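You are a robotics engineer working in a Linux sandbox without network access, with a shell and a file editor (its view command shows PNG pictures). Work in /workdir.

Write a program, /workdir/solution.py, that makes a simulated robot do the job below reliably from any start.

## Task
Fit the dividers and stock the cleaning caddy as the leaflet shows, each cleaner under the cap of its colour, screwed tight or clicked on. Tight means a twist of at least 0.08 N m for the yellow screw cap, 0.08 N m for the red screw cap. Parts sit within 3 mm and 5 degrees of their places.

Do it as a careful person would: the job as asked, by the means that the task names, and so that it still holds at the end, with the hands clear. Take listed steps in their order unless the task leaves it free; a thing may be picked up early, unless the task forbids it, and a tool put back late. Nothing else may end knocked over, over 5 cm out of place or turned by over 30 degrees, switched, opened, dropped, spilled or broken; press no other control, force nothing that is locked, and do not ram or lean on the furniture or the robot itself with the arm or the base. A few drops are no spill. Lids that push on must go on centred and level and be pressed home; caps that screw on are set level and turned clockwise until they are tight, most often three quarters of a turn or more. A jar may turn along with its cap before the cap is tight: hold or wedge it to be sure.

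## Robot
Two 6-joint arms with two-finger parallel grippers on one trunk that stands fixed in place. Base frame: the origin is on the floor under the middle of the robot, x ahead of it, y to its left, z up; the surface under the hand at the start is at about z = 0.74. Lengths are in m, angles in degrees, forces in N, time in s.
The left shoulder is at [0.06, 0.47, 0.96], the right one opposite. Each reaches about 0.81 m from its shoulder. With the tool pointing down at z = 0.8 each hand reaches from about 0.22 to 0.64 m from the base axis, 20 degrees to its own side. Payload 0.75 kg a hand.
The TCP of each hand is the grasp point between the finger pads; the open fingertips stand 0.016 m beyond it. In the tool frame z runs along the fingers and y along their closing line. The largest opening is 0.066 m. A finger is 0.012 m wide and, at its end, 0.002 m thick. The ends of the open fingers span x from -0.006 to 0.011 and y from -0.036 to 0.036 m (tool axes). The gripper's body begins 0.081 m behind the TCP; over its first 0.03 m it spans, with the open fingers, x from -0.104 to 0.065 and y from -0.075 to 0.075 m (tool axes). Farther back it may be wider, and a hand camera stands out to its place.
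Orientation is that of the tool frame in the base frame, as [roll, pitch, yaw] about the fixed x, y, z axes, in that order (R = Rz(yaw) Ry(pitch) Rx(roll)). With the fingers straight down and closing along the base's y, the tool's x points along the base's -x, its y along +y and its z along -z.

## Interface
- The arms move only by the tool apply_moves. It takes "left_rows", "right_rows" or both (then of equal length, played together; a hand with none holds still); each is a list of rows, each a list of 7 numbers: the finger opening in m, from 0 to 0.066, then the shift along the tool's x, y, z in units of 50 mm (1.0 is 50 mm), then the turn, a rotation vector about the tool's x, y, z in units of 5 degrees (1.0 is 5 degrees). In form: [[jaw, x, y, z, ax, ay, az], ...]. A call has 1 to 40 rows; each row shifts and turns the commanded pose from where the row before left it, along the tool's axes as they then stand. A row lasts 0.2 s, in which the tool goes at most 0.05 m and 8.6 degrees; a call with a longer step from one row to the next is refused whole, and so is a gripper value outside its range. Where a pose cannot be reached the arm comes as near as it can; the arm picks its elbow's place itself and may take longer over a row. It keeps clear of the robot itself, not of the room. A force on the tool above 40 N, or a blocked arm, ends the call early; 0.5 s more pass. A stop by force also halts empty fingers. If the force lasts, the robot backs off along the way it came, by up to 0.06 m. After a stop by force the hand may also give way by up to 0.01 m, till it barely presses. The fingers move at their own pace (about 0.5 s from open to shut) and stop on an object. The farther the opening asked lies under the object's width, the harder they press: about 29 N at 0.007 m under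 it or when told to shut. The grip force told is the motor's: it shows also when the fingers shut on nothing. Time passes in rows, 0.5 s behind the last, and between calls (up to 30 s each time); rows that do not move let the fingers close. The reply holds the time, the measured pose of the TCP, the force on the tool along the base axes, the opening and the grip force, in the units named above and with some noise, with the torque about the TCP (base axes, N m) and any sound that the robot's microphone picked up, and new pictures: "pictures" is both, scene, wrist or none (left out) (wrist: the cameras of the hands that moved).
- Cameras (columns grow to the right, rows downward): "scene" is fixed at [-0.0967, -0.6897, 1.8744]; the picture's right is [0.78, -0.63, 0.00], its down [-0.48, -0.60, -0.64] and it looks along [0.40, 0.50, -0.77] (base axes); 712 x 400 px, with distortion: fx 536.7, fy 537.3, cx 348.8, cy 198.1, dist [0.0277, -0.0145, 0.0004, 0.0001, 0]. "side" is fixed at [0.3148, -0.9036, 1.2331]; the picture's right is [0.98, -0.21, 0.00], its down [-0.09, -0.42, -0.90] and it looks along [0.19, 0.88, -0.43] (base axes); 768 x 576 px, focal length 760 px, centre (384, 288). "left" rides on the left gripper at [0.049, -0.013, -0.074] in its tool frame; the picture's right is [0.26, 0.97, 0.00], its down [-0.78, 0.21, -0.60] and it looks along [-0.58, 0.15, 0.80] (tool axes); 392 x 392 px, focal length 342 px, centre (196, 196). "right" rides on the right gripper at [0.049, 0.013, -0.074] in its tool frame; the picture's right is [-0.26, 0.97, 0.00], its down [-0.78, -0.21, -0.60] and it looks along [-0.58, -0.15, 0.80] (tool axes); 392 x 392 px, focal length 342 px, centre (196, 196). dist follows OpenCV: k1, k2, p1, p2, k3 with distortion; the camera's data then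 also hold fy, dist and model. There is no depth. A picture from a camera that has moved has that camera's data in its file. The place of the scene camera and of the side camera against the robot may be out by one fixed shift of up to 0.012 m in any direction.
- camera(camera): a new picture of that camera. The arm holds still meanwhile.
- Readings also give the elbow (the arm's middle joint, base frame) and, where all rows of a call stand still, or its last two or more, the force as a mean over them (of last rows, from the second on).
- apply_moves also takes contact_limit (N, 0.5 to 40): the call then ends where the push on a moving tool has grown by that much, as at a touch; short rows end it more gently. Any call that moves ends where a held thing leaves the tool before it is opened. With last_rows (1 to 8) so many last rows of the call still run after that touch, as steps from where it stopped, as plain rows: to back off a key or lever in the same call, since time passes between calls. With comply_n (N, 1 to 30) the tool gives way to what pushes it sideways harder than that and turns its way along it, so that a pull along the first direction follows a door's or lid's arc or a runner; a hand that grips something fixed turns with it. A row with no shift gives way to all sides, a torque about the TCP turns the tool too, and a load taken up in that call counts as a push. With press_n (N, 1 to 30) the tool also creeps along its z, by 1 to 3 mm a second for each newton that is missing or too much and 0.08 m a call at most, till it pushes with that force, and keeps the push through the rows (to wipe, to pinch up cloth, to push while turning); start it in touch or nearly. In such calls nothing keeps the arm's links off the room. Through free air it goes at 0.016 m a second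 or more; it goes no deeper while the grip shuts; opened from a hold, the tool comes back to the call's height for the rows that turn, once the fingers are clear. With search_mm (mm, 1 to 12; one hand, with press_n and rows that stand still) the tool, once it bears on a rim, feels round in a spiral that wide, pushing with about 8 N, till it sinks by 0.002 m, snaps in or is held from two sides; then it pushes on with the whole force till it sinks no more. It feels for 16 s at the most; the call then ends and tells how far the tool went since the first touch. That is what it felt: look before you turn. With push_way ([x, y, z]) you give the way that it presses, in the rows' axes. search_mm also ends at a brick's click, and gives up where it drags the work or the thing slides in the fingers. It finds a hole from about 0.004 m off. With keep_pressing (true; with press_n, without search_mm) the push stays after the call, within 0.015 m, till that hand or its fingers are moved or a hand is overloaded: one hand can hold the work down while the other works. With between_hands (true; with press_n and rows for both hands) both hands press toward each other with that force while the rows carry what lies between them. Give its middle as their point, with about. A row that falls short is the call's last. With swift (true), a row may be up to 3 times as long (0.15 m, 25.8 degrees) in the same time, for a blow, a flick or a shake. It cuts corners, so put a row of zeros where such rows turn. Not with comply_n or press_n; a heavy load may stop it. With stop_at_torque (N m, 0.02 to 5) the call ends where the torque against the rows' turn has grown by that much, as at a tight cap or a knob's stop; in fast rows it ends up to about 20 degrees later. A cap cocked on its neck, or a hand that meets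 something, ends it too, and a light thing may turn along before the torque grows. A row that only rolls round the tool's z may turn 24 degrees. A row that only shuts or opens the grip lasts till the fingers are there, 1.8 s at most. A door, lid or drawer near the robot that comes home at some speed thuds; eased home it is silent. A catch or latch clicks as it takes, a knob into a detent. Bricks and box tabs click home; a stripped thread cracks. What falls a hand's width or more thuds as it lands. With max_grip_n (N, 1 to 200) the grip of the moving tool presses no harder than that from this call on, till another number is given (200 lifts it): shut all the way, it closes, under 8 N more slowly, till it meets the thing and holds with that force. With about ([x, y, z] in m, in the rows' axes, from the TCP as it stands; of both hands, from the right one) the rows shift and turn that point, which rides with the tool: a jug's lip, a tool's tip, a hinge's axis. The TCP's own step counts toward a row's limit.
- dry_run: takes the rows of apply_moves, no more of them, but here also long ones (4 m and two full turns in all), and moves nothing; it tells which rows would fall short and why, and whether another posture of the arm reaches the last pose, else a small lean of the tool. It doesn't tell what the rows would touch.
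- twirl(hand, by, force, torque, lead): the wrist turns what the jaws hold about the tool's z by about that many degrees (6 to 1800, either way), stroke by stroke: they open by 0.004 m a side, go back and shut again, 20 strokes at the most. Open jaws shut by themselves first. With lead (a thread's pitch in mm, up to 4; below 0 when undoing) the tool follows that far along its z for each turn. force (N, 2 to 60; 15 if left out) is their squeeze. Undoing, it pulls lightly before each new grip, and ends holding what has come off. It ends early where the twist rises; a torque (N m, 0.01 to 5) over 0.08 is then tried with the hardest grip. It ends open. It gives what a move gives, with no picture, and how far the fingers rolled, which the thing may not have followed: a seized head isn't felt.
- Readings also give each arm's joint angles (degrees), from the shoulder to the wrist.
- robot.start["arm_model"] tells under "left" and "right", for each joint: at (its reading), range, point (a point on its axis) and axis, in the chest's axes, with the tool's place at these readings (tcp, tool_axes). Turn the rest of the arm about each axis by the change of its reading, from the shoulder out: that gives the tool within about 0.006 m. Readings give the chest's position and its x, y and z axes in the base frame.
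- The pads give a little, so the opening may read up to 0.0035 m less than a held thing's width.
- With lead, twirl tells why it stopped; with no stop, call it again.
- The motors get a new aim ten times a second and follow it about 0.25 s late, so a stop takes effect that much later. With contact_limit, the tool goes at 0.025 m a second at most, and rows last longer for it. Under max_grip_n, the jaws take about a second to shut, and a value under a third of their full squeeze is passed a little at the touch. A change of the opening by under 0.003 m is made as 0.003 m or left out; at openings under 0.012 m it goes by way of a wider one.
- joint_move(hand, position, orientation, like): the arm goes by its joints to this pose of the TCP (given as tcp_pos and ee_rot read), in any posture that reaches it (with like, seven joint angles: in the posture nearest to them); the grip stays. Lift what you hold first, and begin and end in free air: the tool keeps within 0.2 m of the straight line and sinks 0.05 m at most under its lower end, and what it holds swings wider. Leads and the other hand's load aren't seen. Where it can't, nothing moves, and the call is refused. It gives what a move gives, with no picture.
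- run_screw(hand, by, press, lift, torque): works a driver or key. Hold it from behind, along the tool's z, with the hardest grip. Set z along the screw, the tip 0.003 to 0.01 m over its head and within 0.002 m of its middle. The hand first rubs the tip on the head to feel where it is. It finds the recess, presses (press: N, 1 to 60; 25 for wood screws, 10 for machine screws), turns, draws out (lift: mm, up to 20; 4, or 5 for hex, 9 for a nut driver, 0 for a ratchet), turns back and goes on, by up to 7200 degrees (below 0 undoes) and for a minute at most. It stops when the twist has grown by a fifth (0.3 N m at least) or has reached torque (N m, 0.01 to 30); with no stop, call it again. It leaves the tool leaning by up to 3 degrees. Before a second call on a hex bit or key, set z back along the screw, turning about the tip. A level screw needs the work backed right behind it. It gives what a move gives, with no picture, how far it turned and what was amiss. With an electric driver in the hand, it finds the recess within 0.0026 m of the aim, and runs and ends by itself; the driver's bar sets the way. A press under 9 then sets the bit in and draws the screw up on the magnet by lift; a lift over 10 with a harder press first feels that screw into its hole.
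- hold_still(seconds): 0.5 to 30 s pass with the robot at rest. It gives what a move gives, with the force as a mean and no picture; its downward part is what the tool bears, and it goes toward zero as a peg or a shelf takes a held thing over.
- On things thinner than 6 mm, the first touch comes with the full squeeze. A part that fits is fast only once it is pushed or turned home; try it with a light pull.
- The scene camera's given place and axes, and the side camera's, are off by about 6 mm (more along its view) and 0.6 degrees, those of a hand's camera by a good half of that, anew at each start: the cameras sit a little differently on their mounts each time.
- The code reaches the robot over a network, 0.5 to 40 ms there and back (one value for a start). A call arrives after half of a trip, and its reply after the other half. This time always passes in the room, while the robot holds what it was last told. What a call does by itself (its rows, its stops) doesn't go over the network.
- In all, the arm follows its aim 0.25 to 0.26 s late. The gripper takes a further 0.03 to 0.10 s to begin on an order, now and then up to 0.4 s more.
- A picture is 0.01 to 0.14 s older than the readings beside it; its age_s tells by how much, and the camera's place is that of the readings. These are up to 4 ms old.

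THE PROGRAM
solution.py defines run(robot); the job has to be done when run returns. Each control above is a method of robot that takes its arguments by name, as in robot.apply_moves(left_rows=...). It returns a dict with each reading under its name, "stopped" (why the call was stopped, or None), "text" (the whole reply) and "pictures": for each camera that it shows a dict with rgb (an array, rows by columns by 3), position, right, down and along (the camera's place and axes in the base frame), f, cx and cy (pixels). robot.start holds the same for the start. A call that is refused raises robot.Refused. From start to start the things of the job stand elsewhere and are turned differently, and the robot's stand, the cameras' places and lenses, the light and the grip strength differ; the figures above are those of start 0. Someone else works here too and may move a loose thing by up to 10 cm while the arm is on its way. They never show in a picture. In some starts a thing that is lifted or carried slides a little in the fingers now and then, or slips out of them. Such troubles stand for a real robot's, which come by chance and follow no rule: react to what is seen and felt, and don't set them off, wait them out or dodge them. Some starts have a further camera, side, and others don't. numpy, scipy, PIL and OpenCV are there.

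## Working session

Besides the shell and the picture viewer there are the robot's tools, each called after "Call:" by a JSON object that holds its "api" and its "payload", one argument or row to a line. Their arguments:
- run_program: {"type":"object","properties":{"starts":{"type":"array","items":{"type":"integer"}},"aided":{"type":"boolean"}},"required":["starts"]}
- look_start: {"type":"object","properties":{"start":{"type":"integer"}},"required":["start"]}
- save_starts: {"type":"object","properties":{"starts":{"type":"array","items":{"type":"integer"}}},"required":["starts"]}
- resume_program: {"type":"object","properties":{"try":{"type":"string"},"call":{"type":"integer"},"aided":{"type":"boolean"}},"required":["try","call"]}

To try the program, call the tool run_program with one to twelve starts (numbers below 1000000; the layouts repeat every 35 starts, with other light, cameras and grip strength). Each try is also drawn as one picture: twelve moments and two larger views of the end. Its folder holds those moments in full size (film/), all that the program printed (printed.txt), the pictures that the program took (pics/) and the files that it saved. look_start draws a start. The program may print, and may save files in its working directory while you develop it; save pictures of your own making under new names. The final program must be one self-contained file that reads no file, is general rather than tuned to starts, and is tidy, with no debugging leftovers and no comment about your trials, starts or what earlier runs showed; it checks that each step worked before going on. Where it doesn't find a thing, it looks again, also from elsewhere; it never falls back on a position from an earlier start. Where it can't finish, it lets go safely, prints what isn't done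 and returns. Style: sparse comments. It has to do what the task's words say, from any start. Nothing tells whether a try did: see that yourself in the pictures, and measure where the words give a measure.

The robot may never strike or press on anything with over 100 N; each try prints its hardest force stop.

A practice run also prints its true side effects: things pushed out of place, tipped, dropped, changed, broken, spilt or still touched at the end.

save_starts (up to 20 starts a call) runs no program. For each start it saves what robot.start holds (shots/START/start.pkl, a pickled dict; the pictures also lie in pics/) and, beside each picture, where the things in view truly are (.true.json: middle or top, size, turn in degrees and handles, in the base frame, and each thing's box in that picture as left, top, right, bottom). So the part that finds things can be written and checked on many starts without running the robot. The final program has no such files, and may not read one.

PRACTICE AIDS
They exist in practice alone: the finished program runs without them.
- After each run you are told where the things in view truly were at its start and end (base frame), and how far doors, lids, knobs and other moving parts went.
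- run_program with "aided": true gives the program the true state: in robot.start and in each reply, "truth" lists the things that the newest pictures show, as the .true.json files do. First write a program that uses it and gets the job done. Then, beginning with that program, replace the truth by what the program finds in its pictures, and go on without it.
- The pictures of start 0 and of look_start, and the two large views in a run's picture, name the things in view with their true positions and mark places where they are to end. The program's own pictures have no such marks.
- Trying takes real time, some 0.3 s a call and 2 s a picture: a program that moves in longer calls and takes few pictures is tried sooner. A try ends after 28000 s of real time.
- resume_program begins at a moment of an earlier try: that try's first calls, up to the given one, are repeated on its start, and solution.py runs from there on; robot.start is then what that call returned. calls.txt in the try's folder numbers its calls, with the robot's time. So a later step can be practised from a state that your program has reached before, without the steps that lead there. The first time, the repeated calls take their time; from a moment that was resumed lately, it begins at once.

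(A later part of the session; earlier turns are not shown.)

```bash
cd /workdir && cat src/f_scene.py src/g_body.py
```

```text
FAIR_FIT, GOOD_FIT, CLEAR_FIT = 0.32, 0.42, 0.6
PLAINNESS = {"screw cap": 0, "push cap": 0, "bottle": 1, "caddy": 2, "can": 3, "shaker": 3, "divider": 4}
DEBUG = False  # dbg


class Scene:
    """The things of the job, and what the hands' cameras tell about them."""

    def __init__(self, start):
        belief = self.belief = Belief()
        self.left, self.right = Arm(belief, "left", start), Arm(belief, "right", start)
        self.arms = (self.left, self.right)
        self.caddy = Thing(belief, "caddy", "caddy", "white", caddy_shape())
        self.dividers = [Thing(belief, "long divider", "divider", "teal", long_shape())] + [
            Thing(belief, f"short divider {k}", "divider", "teal", short_shape()) for k in (1, 2)]
        self.cleaners = [Thing(belief, f"{colour} {kind}", kind, colour, CLEANER_SHAPES[kind](colour))
                         for colour, kind, _, _ in STOCK]
        self.caps = [Thing(belief, f"{colour} cap", "screw cap" if kind == "bottle" else "push cap", colour,
                           cap_shape(colour, *CAP_SIZES[kind])) for colour, kind, _, _ in STOCK]
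        self.rack = Thing(belief, "rack", "rack", "teal", rack_shape(dict(zip(self.dividers, CLIPS))))
        self.tray = Thing(belief, "tray", "tray", "none", tray_shape())
        self.tray.put(np.eye(4), np.zeros(6), self.rack)
        self.things = [self.caddy] + self.dividers + self.cleaners + self.caps

    def known(self):
        return [thing for thing in self.things if thing.pose is not None]

    def cap_on(self, thing):
        return next((cap for cap in self.caps if cap.parent is thing), None)

    @staticmethod
    def loose(things):
        return [thing for thing in things if thing.parent is None]

    def pieces(self, C, without=None, toward=None):
        """The solids that a camera at C may see; with toward, only those in line with that thing."""
        back = inv(C)
        pieces = [("stand", ROBOT_STAND, back)]
        for thing in self.known():
            T = back @ thing.where()
            if thing is not without and (toward is None or self.in_line(C[:3, 3], thing, toward)):
                pieces += [(thing.name, solid, T) for solid in thing.solids]
        for arm in self.arms:
            T = back @ arm.where()
            if arm.fingers is not without:
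                own = norm(C[:3, 3] - arm.camera.where()[:3, 3]) < MM
                solids = finger_shapes(round(arm.width, 4), False) + ([] if own else GRIPPER)
                pieces += [(arm.name, solid, T) for solid in solids]
        return pieces

    @staticmethod
    def in_line(eye, a, b):
        u, v = a.centre() - eye, b.centre() - eye
        apart = np.arccos(np.clip(u @ v / norm(u) / norm(v), -1, 1))
        return apart < np.arcsin(min(1, a.radius / norm(u))) + np.arcsin(min(1, b.radius / norm(v))) + 0.1

    def fit(self, arm, pic, node, within=None):
        T, G, S = self.belief.between(arm.camera, node)
        others = self.pieces(arm.camera.where(), node, node if isinstance(node, Thing) else None)
        return G, S, trace(pic, node, T, S, others, within)

    def fit_fingers(self, arm, pic):
        arm.fingers.solids = finger_shapes(round(arm.width, 4), True)
        return self.fit(arm, pic, arm.fingers)

    def in_view(self, arm, pic, thing):
        Q = carry(inv(arm.camera.where()), thing.centre())
        margin = thing.radius / max(Q[2], 0.05) * pic.focal[0] * 0.7
        return Q[2] > 0.03 and norm(Q) < 0.65 and pic.inside(pic.project(Q[None]), -margin)[0]

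    def observe(self, arm, pic, things, focus):
        """Refine the things' poses from a picture, the plainest first; returns the share found of each outline."""
        shares, eye = {}, arm.camera.where()[:3, 3]
        queue = [thing for thing in things if thing.pose is not None and self.in_view(arm, pic, thing)]
        queue.sort(key=lambda thing: (PLAINNESS[thing.kind], norm(thing.centre() - eye)))
        for last in (False, True):
            waiting, queue = queue, []
            for thing in waiting:
                if thing.fast and thing in self.dividers and (self.caddy in queue or shares.get(self.caddy, 1) < GOOD_FIT):
                    queue.append(thing)  # its few borders are easily mistaken while the caddy is in doubt
                    continue
                G, S, fit = self.fit(arm, pic, thing)
                if fit is None or self.mistakable(arm, thing, S):
                    continue
                if fit.share < CLEAR_FIT:
                    if not last:
                        queue.append(thing)
                        continue
                    if fit.points < 30 or (thing.fast and thing in self.dividers) or self.hidden(arm, pic, thing):
                        continue
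                    if thing in [self.cap_on(sought) or sought for sought in focus]:
                        G, S, fit = self.refit(arm, pic, thing, fit) or (G, S, fit)
                if fit.share > GOOD_FIT:
                    self.belief.fuse(G, S, fit._replace(information=fit.information * ramp(fit.share, 0.35, 0.8)))
                shares[thing], thing.doubted = fit.share, fit.share < (GOOD_FIT if thing.doubted else 0.15)
        return shares

    def mistakable(self, arm, thing, S):
        """Whether a divider's place is so uncertain that its neighbour could be taken for it."""
        across = arm.camera.where()[:3, :3].T @ thing.where()[:3, 1]
        return thing in self.dividers and across @ S[:3, :3] @ across > 0.011 ** 2

    def hidden(self, arm, pic, thing):
        return (thing is not self.caddy and not thing.rides_on(arm)
                and self.filled(arm.camera.where(), pic, thing, thing.where())[0] < 0.25)

    def refit(self, arm, pic, thing, poor):
        """A clearly better fit on the idea that the thing has been pushed, or has slid in the fingers."""
        saved, moved = self.belief.P.copy(), thing.parent if thing.fast else thing
        if moved.parent in self.arms:
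            moved.slide(1)
        else:
            moved.loosen(spread(3, 3, 4, 0) if moved.parent in self.cleaners else spread(6, 1, 3 if moved.kind == "divider" else 0.5, 4))
        G, S, fit = self.fit(arm, pic, thing)
        if fit and fit.share > max(0.52, poor.share + 0.25) and fit.points > 0.6 * poor.points:
            print('   refit',thing.name,'%.2f -> %.2f'%(poor.share,fit.share),fit.step/U)  # dbg
            return G, S, fit
        self.belief.P = saved

    @staticmethod
    def on_level(C, pic, uv, z):
        rays = pic.rays(uv) @ C[:3, :3].T
        return C[:3, 3] + rays * ((z - C[2, 3]) / np.minimum(rays[:, 2], -0.05))[:, None]

    @staticmethod
    def silhouette(C, pic, thing, pose, paint, grow=0):
        mask, T = np.zeros(pic.rgb.shape[:2], np.uint8), inv(C) @ pose
        for solid in thing.solids:
            Q = carry(T, solid.verts)
            if solid.paint == paint and Q[:, 2].min() > 0.01:
                cv2.fillConvexPoly(mask, cv2.convexHull(np.rint(pic.project(Q)).astype(np.int32)), 1)
        return cv2.dilate(mask, np.ones((2 * grow + 1,) * 2, np.uint8)) > 0

    def unclaimed(self, C, pic, thing):
        """Where the picture has the thing's paint and no other known thing accounts for it."""
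        mask = pic.paint[thing.paint] > 0.5
        for other in self.known():
            if other is not thing and any(solid.paint == thing.paint for solid in other.solids):
                mask &= ~self.silhouette(C, pic, other, other.where(), thing.paint, 3)
        return mask

    def blob_guesses(self, C, pic, thing):
        mask, foot, guesses = self.unclaimed(C, pic, thing), TABLE + TRAY, []
        count, labels, stats, _ = cv2.connectedComponentsWithStats(mask.astype(np.uint8), connectivity=4)
        for k in 1 + np.flatnonzero(stats[1:, cv2.CC_STAT_AREA] > 120):
            blob, options = np.argwhere(labels == k)[:, ::-1], []
            for level in (0.15, 0.3, 0.45, 0.6, 0.75) if thing in self.cleaners else (0.55,):
                points = self.on_level(C, pic, blob, foot + level * thing.height)[:, :2]
                centre, yaw = points.mean(0), 0.0
                if thing.kind == "divider":
                    along = np.linalg.eigh(np.cov(points.T))[1][:, 1]
                    ends = np.percentile((points - centre) @ along, [1, 99])
                    slant = thing.height * abs((centre - C[:2, 3]) @ along) / (C[2, 3] - foot - level * thing.height)
                    if not 0.55 < np.ptp(ends) / (2 * thing.half[0] + slant) < 1.2:
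                        continue
                    centre, yaw = centre + along * ends.mean(), np.arctan2(along[1], along[0])
                if 0.15 < centre[0] < (0.77 if thing.kind == "divider" else 0.72) and abs(centre[1]) < 0.65:
                    shape = self.silhouette(C, pic, thing, standing(*centre, foot, yaw), thing.paint)
                    covered = (shape & mask).sum()
                    if covered > (0.07 if thing in self.cleaners else 0.15) * shape.sum() and len(blob) < 1.8 * shape.sum():
                        options.append((covered - 0.2 * shape.sum(), centre, yaw))
            if options:
                _, centre, yaw = max(options, key=lambda option: option[0])
                guesses += [(standing(*centre, foot, yaw + turn * DEG), blob)
                            for turn in ((0, 30, -30) if thing.kind == "bottle" else (0,))]
        return guesses

    def rack_guesses(self, C, pic):
        """Slide the rack's shape, at many headings, over each large patch of its paint."""
        mask, foot, peaks = self.unclaimed(C, pic, self.rack), TABLE + TRAY, []
        vote = (np.where(mask, 1, -1) * (1 - pic.paint["dark"])).astype(np.float32)
        vote = cv2.copyMakeBorder(cv2.resize(vote, None, fx=0.5, fy=0.5, interpolation=cv2.INTER_AREA), *[24] * 4, 0)
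        _, _, stats, middles = cv2.connectedComponentsWithStats(mask.astype(np.uint8))
        yaws = np.arange(0, 360, 12) * DEG if self.rack.pose is None else heading(self.rack.pose) + np.arange(-36, 37, 12) * DEG
        for uv in middles[1:][stats[1:, cv2.CC_STAT_AREA] > 700]:
            for yaw in yaws:
                at = uv
                for _ in range(2):
                    pose = standing(*self.on_level(C, pic, at, foot + 0.03)[0, :2], foot, yaw)
                    shape = self.silhouette(C, pic, self.rack, pose, "teal")[::2, ::2].astype(np.float32)
                    _, score, _, shift = cv2.minMaxLoc(cv2.matchTemplate(vote, shape, cv2.TM_CCORR))
                    at = at + 2 * (np.array(shift) - 24)
                peaks.append((score, standing(*self.on_level(C, pic, at, foot + 0.03)[0, :2], foot, yaw)))
        peaks.sort(key=lambda peak: -peak[0])
        return [(T, np.argwhere(mask & self.silhouette(C, pic, self.rack, T, "teal", 20))[:, ::-1])
                for score, T in peaks[:3] if score > 300]

    def caddy_guesses(self, C, pic):
        """Slide the rim's shape, at many headings, over a map of all that is not table."""
        pitch, corner = 4 * MM, np.array([0.05, -0.6])
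        cells = np.stack(np.meshgrid(np.arange(190), np.arange(300), indexing="ij"), -1)
        Q = carry(inv(C), np.dstack([corner + cells * pitch, np.full(cells.shape[:2], TABLE + CADDY_RIM)]))
        uv = pic.project(np.maximum(Q, (-9, -9, 0.01)).reshape(-1, 3)).reshape(cells.shape)
        solid = pic.paint["white"]
        if any(thing.parent is self.caddy for thing in self.known()):
            solid = np.max([solid] + [pic.paint[name] for name in HUES], axis=0)
        seen = pic.inside(uv) * (1 - sample(pic.paint["dark"], uv))
        top = (seen * (sample(solid, uv) - 0.5)).astype(np.float32)
        offsets = np.stack(np.meshgrid(*[np.arange(-38, 39) * pitch] * 2, indexing="ij"), -1)
        peaks, last = [], 0 if self.caddy.pose is None else heading(self.caddy.where())
        for yaw in last + np.radians(np.arange(-90, 90, 10)):
            out = (np.abs(offsets @ about(2, yaw)[:2, :2]) - (0.105, 0.069)).max(-1)
            inner, ring = out < 0, (out > 0.008) & (out < 0.032)
            score = cv2.filter2D(top, -1, inner / inner.sum() - ring / ring.sum(), borderType=cv2.BORDER_CONSTANT)
            score[int((0.68 - corner[0]) / pitch):] = -1
            cell = np.unravel_index(score.argmax(), score.shape)
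            peaks.append((score.max(), standing(*(corner + np.array(cell) * pitch), TABLE, yaw)))
        peaks.sort(key=lambda peak: -peak[0])
        return [(T, None) for score, T in peaks[:4] if score > 0.3]

    def filled(self, C, pic, thing, pose):
        """How much of the thing shows at this pose, and the share of that which has its paint; labels are left out."""
        T = inv(C) @ pose
        corners = pic.project(np.maximum(np.vstack([carry(T, solid.verts) for solid in thing.solids]), (-9, -9, 0.02)))
        uv = np.stack(np.meshgrid(*np.linspace(corners.min(0), corners.max(0), 30).T), -1).reshape(-1, 2)
        rays = pic.rays(uv)
        which, depth = cast([(thing.name, solid, T) for solid in thing.solids], rays)
        uv, rays, depth, which = (a[which >= 0] for a in (uv, rays, depth, which))
        shown = pic.inside(uv, 0) & (cast(self.pieces(C, thing, thing), rays)[1] > depth)
        plain = shown & (np.array([solid.paint for solid in thing.solids])[which] == thing.paint)
        if thing in self.cleaners:
            plain &= carry(inv(T), rays * depth[:, None])[:, 2] > 0.68 * thing.height
        if plain.sum() < 5:
            return shown.sum() / max(len(shown), 1), 0.0
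        return shown.mean(), (sample(pic.paint[thing.paint], uv[None, plain]) > (0.5 if thing is self.caddy else 0.2)).mean()

    def find(self, arm, pic, thing):
        """Search a picture for a thing, wherever it may stand."""
        C, best = arm.camera.where(), None
        before, saved = (thing.pose, thing.parent), self.belief.P.copy()
        sigmas = {"caddy": spread(50, 0.2, 0.1, 8), "divider": spread(50, 1, 0.7, 8), "rack": spread(50, 0.5, 0.2, 6),
                  "bottle": spread(50, 1.5, 0.2, 12)}.get(thing.kind, spread(50, 2, 0.2, 0.5))
        guesses = (self.caddy_guesses(C, pic) if thing is self.caddy else self.rack_guesses(C, pic) if thing is self.rack
                   else self.blob_guesses(C, pic, thing))
        for T, blob in guesses:
            thing.put(T, sigmas)
            G, S, fit = self.fit(arm, pic, thing, within=12)
            if fit is None or fit.points < (100 if thing in (self.caddy, self.rack) else 25):
                continue
            thing.pose = C @ nudge(inv(C) @ T, fit.step)
            shown, fill = self.filled(C, pic, thing, thing.pose)
            merit = fit.share * ramp(shown, 0.45, 0.65) * (ramp(fill, 0.7, 0.9) if thing in self.caps else ramp(fill, 0.55, 0.8))
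            if blob is not None:
                merit *= self.silhouette(C, pic, thing, thing.pose, thing.paint, 2)[blob[:, 1], blob[:, 0]].mean() ** 2
            if DEBUG: print('      ',thing.name,thing.pose[:3,3],'share %.2f n %d shown %.2f fill %.2f merit %.2f'%(fit.share,fit.points,shown,fill,merit),self.crowded(thing))  # dbg
< truncated 17 characters >rit > (best[0] if best else 0.42) and not self.crowded(thing):
                best = merit, T[2, 3], thing.pose, fit
        if best is None:
            (thing.pose, thing.parent), self.belief.P = before, saved
            return False
        # start anew from the fitted place, so that the guess's own error is not laid to the arm
        _, foot, found, fit = best
        sight = found[:3, 3] - C[:3, 3]
        thing.put(standing(*C[:3, 3] + sight * (foot - C[2, 3]) / sight[2], heading(found)), sigmas)
        T, G, S = self.belief.between(arm.camera, thing)
        self.belief.fuse(G, S, fit._replace(step=gap(T, inv(C) @ found)))
        thing.doubted = False
        return True

    def crowded(self, thing):
        """Whether this pose would put the thing and another loose one in the same place."""
        for other in self.known():
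            if other is not thing and other.parent is None and not other.doubted:
                for a, b in ((thing, other), (other, thing)):
                    if (np.abs(carry(inv(a.where()), b.centre())[:2]) < a.half + 0.3 * b.half.min()).all():
                        return True
        return False

    def label_side(self, arm, pic):
        """+1 if the picture shows the label where the caddy's pose has it, -1 if opposite, 0 if it cannot tell."""
        C, T = arm.camera.where(), self.caddy.where()
        for side in (1, -1):
            patch = carry(T, MM * np.array(block(np.arange(-38, 39, 4), (-69.5 * side,), np.arange(20, 45, 4))))
            sight = C[:3, 3] - patch.mean(0)
            if -side * T[:3, 1] @ sight < 0.17 * norm(sight):
                continue
            Q = carry(inv(C), patch)
            distance = np.linalg.norm(Q, axis=1)
            uv = pic.project(Q)
            shown = pic.inside(uv) & (cast(self.pieces(C), Q / distance[:, None])[1] > distance - 3 * MM)
            if shown.mean() > 0.35:
                teal, white = (sample(pic.paint[name], uv[None, shown]).mean() for name in ("teal", "white"))
                return side if teal > 0.25 else -side if teal < 0.04 and white > 0.5 else 0
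        return 0
FAST, STEADY, SLOW = 0.04, 0.025, 0.008
OPEN = 0.066


class Trouble(Exception):
    pass


def raised(T, dz):
    return frame(T[:3, 3] + UP * dz, T[:3, :3])


@lru_cache(maxsize=None)
def skin(solid, pitch=0.009):
    """Points spread over a solid's surface."""
    corners, points = solid.verts, []
    for a, b, c in corners[ConvexHull(corners).simplices]:
        n = int(max(norm(a - b), norm(b - c), norm(c - a)) / pitch) + 1
        points += [a + (b - a) * i / n + (c - a) * j / n for i in range(n + 1) for j in range(n + 1 - i)]
    points = np.vstack([corners, points])
    return points[np.unique(np.rint(points / pitch * 1.5), axis=0, return_index=True)[1]]


@lru_cache(maxsize=None)
def hand_skin(jaw):
    return np.vstack([skin(s) for s in finger_shapes(jaw, False)] + [skin(s, 0.02) for s in GRIPPER])


class Body(Scene):
    """Moving and looking."""

    def __init__(self, robot):
        super().__init__(robot.start)
        self.robot, self.heard = robot, ""

    def call(self, control, **arguments):
        try:
            reply = getattr(self.robot, control)(**arguments)
        except self.robot.Refused as refusal:
            raise Trouble(f"{control} was refused: {refusal}")
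        self.heard += str(reply.get("heard", ""))
        for arm in self.arms:
            arm.sense(reply)
        return reply

    def snap(self, arm):
        return self.robot.camera(camera=arm.name)["pictures"][arm.name]

    def shoot(self, arm):
        pic = Picture(self.snap(arm), arm.gains)
        arm.took(pic)
        return pic

    def look(self, arm, focus):
        return self.observe(arm, self.shoot(arm), self.known(), focus)

    def bones(self, arm, T):
        """Balls that cover the forearm, the hand and its load: their centres and radii."""
        q, y = arm.joints(T, -4 * DEG), max(arm.jaw, arm.width) / MM / 2
        points = arm.chain(arm.q if q is None else q)[1]
        balls = np.array([(3, y, 0, 19), (3, -y, 0, 19), (0, y + 17, -40, 28), (0, -y - 17, -40, 28), (0, 45, -90, 42),
                          (0, -45, -90, 42), (42, 0, -90, 30), (-45, 0, -130, 40), (-90, 0, -125, 38), (0, 0, -150, 45)]) * MM
        balls = np.vstack([balls, np.insert(self.load_skin(arm, 0.03), 3, 0.008, axis=1)])
        fore = np.c_[np.linspace(points[2], points[3], 6), np.full(6, 0.05)]
        return np.vstack([np.c_[carry(T, balls[:, :3]), balls[:, 3]], fore])

    def other(self, arm):
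        return self.left if arm is self.right else self.right

    def apart(self, arm, T, balls=None):
        other = self.other(arm)
        a, b = self.bones(arm, T), self.bones(other, other.where()) if balls is None else balls
        return (np.linalg.norm(a[:, None, :3] - b[:, :3], axis=2) - a[:, 3:] - b[:, 3]).min()

    def room(self, points, skip):
        """How near the points come to any thing."""
        least = min(0.04, KEEP_OUT.distance(points))
        for thing in self.known() + ([] if self.rack.pose is None else [self.tray]):
            if thing in skip:
                continue
            near = carry(inv(thing.where()), points)
            near = near[np.linalg.norm(near - thing.middle, axis=1) < thing.radius + least]
            for solid in thing.solids if len(near) else ():
                least = min(least, solid.distance(near))
        return least

    def load_of(self, arm):
        return [thing for thing in self.known() if thing.rides_on(arm)]

    def load_skin(self, arm, pitch):
        poses = {thing: inv(arm.where()) @ thing.where() for thing in self.load_of(arm)}
        return np.vstack([np.zeros((0, 3))] + [carry(T, skin(solid, pitch)) for thing, T in poses.items() for solid in thing.solids])

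    def clearance(self, arm, T):
        """Room around the hand and its load in free travel; trays are allowed for by height alone."""
        points = carry(T, np.vstack([hand_skin(round(arm.width if arm.held else arm.jaw, 3)), self.load_skin(arm, 0.015)]))
        return min(self.room(points, self.load_of(arm)), points[:, 2].min() - TABLE - 0.015)

    @staticmethod
    def route(arm, goals, pace, start=None):
        """A joint path through the goals, along straight lines where the joints allow; None if out of range."""
        q = arm.q if start is None else start
        path, T = [], arm.reached(q)
        for goal in goals:
            end = arm.joints(goal, -3 * DEG)
            if end is None:
                return None
            rough = arm.side * (end[0] - q[0] - end[5] + q[5])
            change = goal[:3, :3] @ T[:3, :3].T
            turn = rough + wrap(heading(change) - rough)
            rest, shift = rotvec(about(2, -turn) @ change), goal[:3, 3] - T[:3, 3]
            n = int(max(norm(shift), np.hypot(turn, norm(rest)) / 3.5) / pace) + 1
            line = [arm.joints(frame(T[:3, 3] + f * shift, about(2, f * turn) @ rot(f * rest) @ T[:3, :3]), -5 * DEG)
                    for f in np.arange(1, n + 1) / n]
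            if any(step is None for step in line) or np.abs(np.diff([q] + line, axis=0)).max() > 25 * DEG:
                line = list(np.linspace(q, end, int(norm((end - q) * LEVERS) / pace) + 2)[1:])
            path, T, q = path + line, goal, end
        return path

    def follow(self, paths, free=True):
        """Lead the arms along their joint paths."""
        before = {arm: arm.q for arm in paths}
        rows = {arm: arm.rows(path) for arm, path in paths.items()}
        count = max(map(len, rows.values()))
        for first in range(0, count, 40):
            part = {arm.name + "_rows": np.array(own + [[arm.jaw] + [0] * 6] * (count - len(own)))[first:first + 40].tolist()
                    for arm, own in rows.items()}
            reply = self.call("apply_moves", **part)
            stopped = reply["stopped"] or ("out of reach" if "out of reach" in reply["text"] else None)
            if stopped:
                for arm in paths:
                    arm.aim = arm.read
                raise Trouble(f"stopped on the way: {stopped}")
        for arm in paths if free else ():
            arm.learn(before[arm])

    def move(self, arm, *goals, pace=STEADY, free=True):
        path = self.route(arm, goals, pace)
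        if path is None:
            raise Trouble(f"the {arm.name} hand does not reach that far")
        self.follow({arm: path}, free)

    def settle(self, arm, goal, point=(0, 0, 0), within=MM, tries=4):
        """Come down anew until the point, given in the tool, stands at its place; the joints stop a little at random."""
        for k in range(tries):
            miss = carry(goal, point) - carry(arm.where(), point)
            if norm(miss[:2]) < within * (1 + k / 8) and abs(miss[2]) < 3.5 * MM:
                return
            self.move(arm, self.drawn_in(arm, raised(goal, 0.007)), goal, pace=0.005)

    def drawn_in(self, arm, T):
        """The pose itself if it is in reach, else the nearest such pose toward the shoulder."""
        inward = (arm.shoulder - T[:3, 3]) * (1, 1, 0)
        for step in np.arange(0, 0.16, 0.01):
            near = frame(T[:3, 3] + step * inward / norm(inward), T[:3, :3])
            if arm.joints(near) is not None:
                return near
        return T

    def leaned(self, arm, T, pivot):
        """The pose itself if it is in reach, else the pose tipped about the pivot until it is."""
        axis = about(2, self.bearing(arm, pivot))[:, 1]
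        for angle in np.arange(0, 12) * DEG:
            near = frame(pivot, rot(-angle * axis)) @ frame(-pivot) @ T
            if arm.joints(near, -DEG) is not None:
                return near
        return T

    def way_to(self, arm, goal, start=None):
        """A joint path to the goal over everything in between."""
        here, pace, best = arm.reached(arm.q if start is None else start), STEADY if arm.held else FAST, None
        wanted = min(0.018, self.clearance(arm, here) - MM, self.clearance(arm, goal) - MM)
        for rise in (None, 0, 0.02, 0.04, 0.07, 0.1, 0.14):
            level = max(here[2, 3], goal[2, 3]) + (rise or 0)
            vias = [self.drawn_in(arm, raised(T, level - T[2, 3])) for T in (here, goal) if level > T[2, 3] + MM]
            path = self.route(arm, ([] if rise is None else vias) + [goal], pace, start)
            if path:
                spare = min(self.clearance(arm, T) - (0.018 if min(norm((T - end)[:2, 3]) for end in (here, goal)) > 0.03
                                                       else wanted) for T in map(arm.reached, path))
                if spare >= 0:
                    return path
                if best is None or spare > best[0] + 2 * MM:
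                    best = spare, path
        if best is None:
            raise Trouble(f"the {arm.name} hand has no way to go")
        return best[1]

    def way_past(self, arm, goal):
        """A way to the goal past the other arm, if need be round by the arm's own side; None if there is none."""
        path = self.way_to(arm, goal)
        if self.brushes(arm, path):
            path = self.way_to(arm, self.home(arm))
            path = path + self.way_to(arm, goal, path[-1])
        return None if self.brushes(arm, path) else path

    def travel(self, arm, goal):
        """Go to the goal, at half speed near the other arm; that one goes home if it is in the way."""
        path, other, eased = self.way_past(arm, goal), self.other(arm), [arm.q]
        if path is None:
            self.follow({other: self.way_to(other, self.home(other))})
        for q in path or self.way_to(arm, goal):
            eased += [(eased[-1] + q) / 2, q] if self.apart(arm, arm.reached(q)) < 0.05 else [q]
        self.follow({arm: eased[1:]})

    def brushes(self, arm, path):
        return min(self.apart(arm, arm.reached(q)) for q in path) < min(0.022, self.apart(arm, arm.where()) - MM)

    def back_off(self, arm, height):
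        """Rise after a push or a stop."""
        goal = self.drawn_in(arm, raised(arm.where(), height))
        if arm.joints(goal, -3 * DEG) is None:
            goal = arm.reached(np.clip(arm.q - (0, height / LEVERS[1], 0, 0, 0, 0), LOWEST, HIGHEST))
        self.move(arm, goal, pace=0.015, free=False)
        self.take_aim(arm)

    def take_aim(self, arm):
        """Give the motors a known aim, where the arm stands."""
        arm.aim = arm.chain(arm.q - arm.rest(arm.q))[0]
        self.call("joint_move", hand=arm.name, position=arm.aim[:3, 3].tolist(),
                  orientation=Rotation.from_matrix(arm.aim[:3, :3]).as_euler("xyz", degrees=True).tolist(),
                  like=np.degrees(np.insert(arm.q, 2, 0)).tolist())

    def jaws(self, arm, opening, **options):
        arm.jaw = float(np.clip(opening, 0, OPEN))
        return self.call("apply_moves", **{arm.name + "_rows": [[arm.jaw, 0, 0, 0, 0, 0, 0]]}, **options)

    def vantages(self, arm, target, yaw, lean, distance, swing):
        """Poses in reach whose camera has the target in the middle, each with its distance from the wish."""
        options = [(abs(turn) + abs(tip) + 90 * abs(scale - 1), turn, tip, scale) for turn, tip, scale in product(
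            range(-swing, swing + 1, 15), range(-30, 41, 10), (1, 0.85, 1.15, 1.3, 1.5, 0.7))]
        for cost, turn, tip, scale in sorted(options, key=lambda option: option[0]):
            R = pointing(yaw + turn * DEG, lean + tip * DEG)
            T = frame(target - R @ carry(arm.camera.pose, UP * distance * scale), R)
            if T[2, 3] > TABLE + 0.08 and arm.joints(T, 6 * DEG) is not None:
                yield cost, T

    def first_clear(self, arm, options, works=(), passes=()):
        """The first pose that has room, clear of where the other hand works and passes, and a way past the former."""
        works, passes = ([self.bones(self.other(arm), T) for T in poses] for poses in (works, passes))
        cut_off = []
        for _, T in options:
            way = [(frame(f * (self.home(arm) - T)[:3, 3]) @ T, balls, 0.032 - 0.03 * f) for f in (0, 0.2, 0.4) for balls in works]
            way += [(T, balls, 0.026) for balls in passes]
            if all(self.apart(arm, P, balls) > least for P, balls, least in way) and self.clearance(arm, T) > 0.03:
                if not works or self.way_past(arm, T):
                    return T
                cut_off.append(T)
                if len(cut_off) == 8:
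                    break
        if not cut_off:
            raise Trouble(f"the {arm.name} camera has no place to look from")
        return cut_off[0]

    def vantage(self, arm, target, yaw, lean, distance):
        return self.first_clear(arm, self.vantages(arm, target, yaw, lean, distance, 60))

    @staticmethod
    def bearing(arm, point):
        return np.arctan2(*(point - arm.shoulder)[1::-1])

    def home(self, arm):
        return frame((0.3, -0.33 * arm.side, 1.0), pointing(arm.side * 25 * DEG))
```

```bash
cd /workdir && cat src/h_search.py src/i_handle.py
```

```text
# views over the table: the point in their middle, and the hand's turn and lean in degrees
SURVEY = {"left": ((0.54, 0.13, 0), (0.47, 0.27, -10), (0.45, 0.08, 15), (0.65, 0.15, -45, 10)),
          "right": ((0.55, -0.38, 0), (0.56, -0.35, 35), (0.52, -0.13, 0), (0.52, -0.1, -35))}


class Search(Body):
    """Finding the things."""

    def __init__(self, robot):
        super().__init__(robot)
        self.label_known = False

    def overview(self, arm, x, y, turn=0, lean=-8):
        target = np.array([x, y, TABLE + 0.03])
        return self.vantage(arm, target, self.bearing(arm, target) + turn * DEG, lean * DEG, 0.38)

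    def study(self, arm, pic, wanted):
        if any(divider.pose is None or divider in wanted for divider in self.loose(self.dividers)):
            self.find_rack(arm, pic)
        shares = self.observe(arm, pic, self.known(), self.things)
        missing = [thing for thing in self.loose(self.caps + self.cleaners) if thing.pose is None or thing.doubted]
        for thing in dict.fromkeys(missing + wanted):
            if shares.get(thing, 0) < GOOD_FIT and self.find(arm, pic, thing):
                shares[thing] = 1.0
        return shares

    def find_rack(self, arm, pic):
        """In their tray's clips the dividers hide each other's borders, so they are first found as one."""
        clips = {divider: y for divider, y in zip(self.dividers, CLIPS) if divider.parent is None}
        before, self.rack.solids = {divider: divider.pose for divider in clips}, rack_shape(clips)
        for divider in clips:
            divider.pose = None
        found = self.find(arm, pic, self.rack)
        for divider, y in clips.items():
            divider.pose = before[divider]
            if found:
                divider.put(standing(0, y * MM, 0), spread(1.5, 0.5, 0.7, 0.5), self.rack)
                divider.hand_to(None)

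    def calibrate(self, arm, shots):
        """The fingers show where the camera sits on the hand; the picture that agrees best with the rest is used."""
        fits = []
        for pic in shots:
            arm.took(pic)
            fits.append(self.fit_fingers(arm, pic))
        fits = [fit for fit in fits if fit[2] and fit[2].share > 0.6]
        if fits:
            self.belief.fuse(*min(fits, key=lambda a: sum(norm((a[2].step - b[2].step)[:3]) for b in fits)))

    def survey(self):
        """Look over the table. The pictures are gone through twice, as the first pass finds the wrists' errors."""
        shots = {arm: [] for arm in self.arms}
        for arm in self.arms:
            arm.jaw = OPEN
        for k in range(4):
            self.follow({arm: self.way_to(arm, self.overview(arm, *SURVEY[arm.name][k])) for arm in self.arms})
            for arm in self.arms:
                shots[arm].append(self.snap(arm))
        for arm in self.arms:
            arm.gains = white_balance(shots[arm])
            shots[arm] = [Picture(data, arm.gains) for data in shots[arm]]
            self.calibrate(arm, shots[arm])
        prior = self.belief.P.copy()
        for _ in range(2):
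            self.belief.P, self.label_known = prior.copy(), False
            for thing in [*self.things, self.rack]:
                thing.pose = None
            for arm in self.arms:
                arm.errors[[0, *range(6, 18)]] = 0
            for k in range(4):
                for arm in self.arms:
                    arm.took(shots[arm][k])
                for arm in self.arms:
                    self.study(arm, shots[arm][k], [self.caddy] if self.caddy.pose is None else [])
                    self.read_label(arm, shots[arm][k])

    def read_label(self, arm, pic):
        side = self.label_side(arm, pic) if self.caddy.pose is not None and not self.label_known else 0
        if side:
            self.label_known = True
            self.caddy.pose = self.caddy.pose @ standing(0, 0, 0, (side < 0) * np.pi)

    def seek(self, arm, thing):
        """Look for a thing around its last known place, then all over the table."""
        spots = [] if thing.pose is None else [(*thing.centre()[:2], turn) for turn in (0, 40, -40)]
        tries = [(arm, spot) for spot in spots + list(SURVEY[arm.name])]
        tries += [(each, (x, -y * each.side, turn)) for each in (arm, self.other(arm))
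                  for x, y, turn in product((0.55, 0.33), (0.1, 0.28, 0.45), (-25, 25))]
        for each, spot in tries:
            if each.held:
                continue
            try:
                self.travel(each, self.overview(each, *spot))
            except Trouble:
                continue
            if self.study(each, self.shoot(each), [thing]).get(thing, 0) > GOOD_FIT:
                return
        raise Trouble(f"the {thing.name} cannot be found")

    def find_label(self):
        arm = self.right
        for k in range(6):
            if self.label_known:
                return
            T = self.caddy.where()
            facing = heading(T) + np.pi / 2
            facing = wrap(facing - self.bearing(arm, T[:3, 3]), np.pi) + self.bearing(arm, T[:3, 3]) + (k % 2) * np.pi
            eye = arm if k < 4 else self.left
            try:
                self.travel(eye, self.vantage(eye, self.caddy.centre(), wrap(facing), 0, 0.28 + 0.04 * (k // 2)))
            except Trouble:
                continue
            pic = self.shoot(eye)
            self.study(eye, pic, [self.caddy])
            self.read_label(eye, pic)
        if not self.label_known:
            raise Trouble("the caddy's label cannot be seen")
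PAD = np.array([1.5, 0, 6]) * MM
TIP = np.array([3.5, 0, 14.9]) * MM
SQUEEZE = {"push cap": 14}
Grip = namedtuple("Grip", "cost tool point width opening")


def gripping(cost, point, R, width, opening, pad=PAD):
    point = np.array(point, float)
    return Grip(cost, frame(point - R @ pad, R), point, width, opening)


class Handling(Search):
    """Choosing grips, and picking things up and letting them go."""

    def __init__(self, robot):
        super().__init__(robot)
        self.failed = []

    def grips(self, arm, thing):
        """Ways to take a thing, as tool poses in the thing's frame."""
        if thing is self.caddy:
            for side, x, yaw, lean, roll in product((1, -1), (0, 12, -12), (0, 180), range(-10, 41, 10), (0, 5, -5, 10, -10)):
                yield gripping(abs(x) + abs(lean) + 5 * abs(roll), np.array([x, side * 67.7, 49]) * MM,
                               pointing(yaw * DEG, lean * DEG, roll * DEG), 3 * MM, 0.03)
        elif thing.kind == "divider":
            spots = (0, 18, 55, 70, 82) if thing is self.dividers[0] else (18, 32, 45)
            for x, side, yaw, lean, roll in product(spots, (1, -1), (0, 180), range(0, 41, 10), range(-36, 37, 3)):
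                yield gripping(0.12 * x + 0.3 * lean + 2 * abs(roll), np.array([side * x, 0, 45]) * MM,
                               pointing(yaw * DEG, lean * DEG, roll * DEG), 3 * MM, 0.02)
        else:
            piece = self.cap_on(thing) or thing
            base, width = heading(thing.where()), 2 * piece.half[0]
            heights = {"bottle": (75, 80), "shaker": (76,), "can": (88,)}.get(piece.kind, (max(12, 700 * piece.height),))
            foot = 0 if piece is thing else piece.pose[2, 3]
            yaws = base + np.arange(4) * np.pi / 2 if piece.kind == "bottle" else np.radians(np.arange(-180, 180, 15))
            leans = (0,) if thing.kind == "screw cap" else range(0, 36, 5)
            rolls = (0, 3, -3) if piece in self.cleaners else (0,)
            for height, yaw, lean, roll, slack in product(heights, yaws, leans, rolls, (18, 9)):
                turn = abs(wrap(yaw - self.bearing(arm, thing.centre()))) / DEG
                yield gripping(height - heights[0] + lean + 6 * abs(roll) + 0.2 * turn + 2 * (18 - slack),
                               UP * (foot + height * MM), pointing(yaw - base, lean * DEG, roll * DEG),
                               width, min(OPEN, width + slack * MM), PAD * UP if piece.kind == "screw cap" else PAD)

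    def hand_room(self, T, jaw, thing):
        return self.room(carry(T, hand_skin(round(jaw, 3))), [thing, self.cap_on(thing)])

    def squared(self, thing, tool, point):
        """The tool's pose on the thing once the fingers have squeezed it square."""
        across = tool[:3, 1] * (1, 1, 0)
        if thing.kind in ("caddy", "divider", "bottle") and not self.cap_on(thing):
            across = np.rint(across / np.abs(across).max() * 0.7)
        turn = np.cross(tool[:3, 1], across / norm(across))
        R = rot(turn * np.arcsin(norm(turn)) / max(norm(turn), 1e-9)) @ tool[:3, :3]
        return frame(point - R @ (carry(inv(tool), point) * (1, 0, 1)), R)

    def choose(self, arm, thing, places, lift, rise):
        """The easiest grip that has room and reach where the thing stands, and at one of its places if it has any."""
        T, options, grips = thing.where(), [], list(self.grips(arm, thing))
        for tool in self.failed:
            grips = [grip._replace(cost=grip.cost + 30 * (tool[:3, 0] @ grip.tool[:3, 0] > 0.75)) for grip in grips]
        for grip in sorted(grips, key=lambda grip: grip.cost):
            if options and grip.cost > min(option[0] for option in options):
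                break
            tool = T @ grip.tool
            if arm.joints(tool, 3 * DEG) is None or arm.joints(raised(tool, lift)) is None:
                continue
            spare = self.hand_room(tool, grip.opening, thing)
            if spare > MM and not places:
                options.append((grip.cost, grip, None))
            held = self.squared(thing, grip.tool, grip.point)
            for extra, place in places if spare > MM else ():
                tool = place @ held
                if arm.joints(tool, 4 * DEG) is not None and arm.joints(raised(tool, rise), 2 * DEG) is not None:
                    tool = raised(tool, 0.006 if thing.kind == "divider" else 0)
                    room = min(spare, self.hand_room(tool, min(OPEN, grip.width + 0.01), thing))
                    if room > MM:
                        options.append((grip.cost + extra + 4 * max(0, 7 - room / MM), grip, place))
        if not options:
            raise Trouble(f"no grip on the {thing.name} is in reach")
        return min(options, key=lambda option: option[0])[1:]

    def reach_for(self, arm, thing, grip):
        """Look at a thing from close by and bring the open fingers down around it."""
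        hover = max(thing.height - grip.point[2], 0.008) + 0.03
        arm.jaw = OPEN
        self.travel(arm, self.drawn_in(arm, raised(thing.where() @ grip.tool, hover)))
        thing.loosen(spread(2, 0.2, 1.5 if thing.kind == "divider" else 0, 1))
        pic = self.shoot(arm)
        shares = self.observe(arm, pic, self.known(), [thing])
        seen = max(shares.get(thing, 0), shares.get(self.cap_on(thing), 0)) > GOOD_FIT
        if len(self.failed) > 1:  # in poor light its paint has to do
            seen = seen or self.filled(arm.camera.where(), pic, thing, thing.where())[1] > 0.7
        self.failed.append(grip.tool)
        if not seen:
            raise Trouble(f"the {thing.name} is not where it was")
        arm.jaw = grip.opening
        tool = self.leaned(arm, thing.where() @ grip.tool, carry(thing.where(), grip.point))
        self.move(arm, self.drawn_in(arm, raised(tool, hover - 0.014)), pace=SLOW)
        self.move(arm, tool, pace=SLOW)
        if arm.where()[2, 3] > tool[2, 3] + (0.004 if arm.force[2] > 15 else 0.009):
            raise Trouble(f"the fingers do not come down around the {thing.name}")
        self.settle(arm, tool, within=2.5 * MM, tries=2)
        self.failed.pop()
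        return tool

    def pick(self, arm, thing, grip, lift):
        tool = self.reach_for(arm, thing, grip)
        if thing.kind == "divider":  # tip it about its foot, or it would lever its tray along
            arm.jaw, foot = 0.009, carry(inv(tool) @ thing.where(), grip.point * (1, 1, 0.2))
            self.move(arm, tool @ frame((0, foot[1], 0)), pace=SLOW)
        self.jaws(arm, 0, max_grip_n=SQUEEZE.get((self.cap_on(thing) or thing).kind, 200))
        if not grip.width - 5 * MM < arm.width < grip.width + 6 * MM or arm.width < MM:
            raise Trouble(f"the fingers missed the {thing.name}")
        thing.origin, on_tray = thing.where(), thing.parent is None
        thing.hand_to(arm)
        thing.pose, arm.held, arm.gripped = inv(self.squared(thing, inv(thing.pose), grip.point)), thing, arm.width
        thing.slide(1, spread(1.5, 1.5, 0.1 if self.cap_on(thing) else 0.6 if thing in self.cleaners else 2, 1.5))
        for other in self.loose(self.things) if on_tray else ():  # the tray may have shifted
            if other is not self.caddy and (other in self.cleaners) == (thing in self.cleaners):
                other.loosen(spread(6, 0, 0, 2) if thing.kind == "divider" else spread(1, 0, 0, 0.3))
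        self.move(arm, self.drawn_in(arm, raised(arm.where(), lift)), pace=0.015)

    def holding(self, arm, pose):
        """The tool's pose that puts its load at this pose."""
        return self.leaned(arm, pose @ inv(arm.held.pose), pose[:3, 3])

    def release(self, arm, parent):
        thing, arm.held = arm.held, None
        thing.hand_to(parent)
        self.jaws(arm, arm.width + 0.011)
        return thing

    def let_go(self, arm, parent, height=0.05):
        self.release(arm, parent)
        self.move(arm, self.drawn_in(arm, raised(arm.where(), height)), pace=0.015)
        self.jaws(arm, OPEN)

    def stand(self, thing, z, sigmas):
        thing.put(standing(*thing.pose[:2, 3], z, heading(thing.pose)), sigmas, thing.parent)

    def put_back(self, arm):
        thing = arm.held
        self.travel(arm, self.holding(arm, raised(thing.origin, 0.02)))
        self.look(arm, [thing])
        self.move(arm, self.holding(arm, thing.origin), pace=0.005, free=False)
        self.let_go(arm, None)
        thing.put(thing.origin, spread(4, 1, 0.5, 4))

    def press(self, arm, point, forces, sound):
        """Push straight down with the fingertips, harder from one force to the next until the sound is heard."""
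        options = []
        for turn in range(-90, 91, 30):
            R = pointing(self.bearing(arm, point) + turn * DEG)
            tool = self.leaned(arm, frame(point - R @ TIP, R), point)
            if arm.joints(tool, -DEG) is not None:
                room = min(0.015, self.hand_room(raised(tool, 0.02), 0.012, None), self.apart(arm, tool) / 2)
                options.append((room - abs(turn) * 2e-5, tool))
        if not options:
            raise Trouble(f"the {arm.name} hand does not reach that far")
        tool, arm.jaw = max(options, key=lambda option: option[0])[1], 0.012
        self.travel(arm, self.drawn_in(arm, raised(tool, 0.02)))
        self.move(arm, raised(tool, 0.005), pace=0.005)
        self.settle(arm, raised(tool, 0.005), TIP, 1.5 * MM)
        q = arm.joints(tool, -3 * DEG)
        give, reached = arm.give(q, TIP, -UP), 0
        for force in forces:
            self.follow({arm: [q + f * give for f in [*np.linspace(reached, force, 6), force, force]]}, free=False)
            print('     pressed',force,gap(tool,arm.where())/U)  # dbg
            reached = force
            if sound in self.heard:
                break
        self.follow({arm: [q + f * give for f in np.linspace(reached, 0, 6)]
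                     + [arm.joints(self.drawn_in(arm, raised(tool, dz)), -5 * DEG) for dz in (0.01, 0.02, 0.035)]}, free=False)
        self.jaws(arm, OPEN)
```

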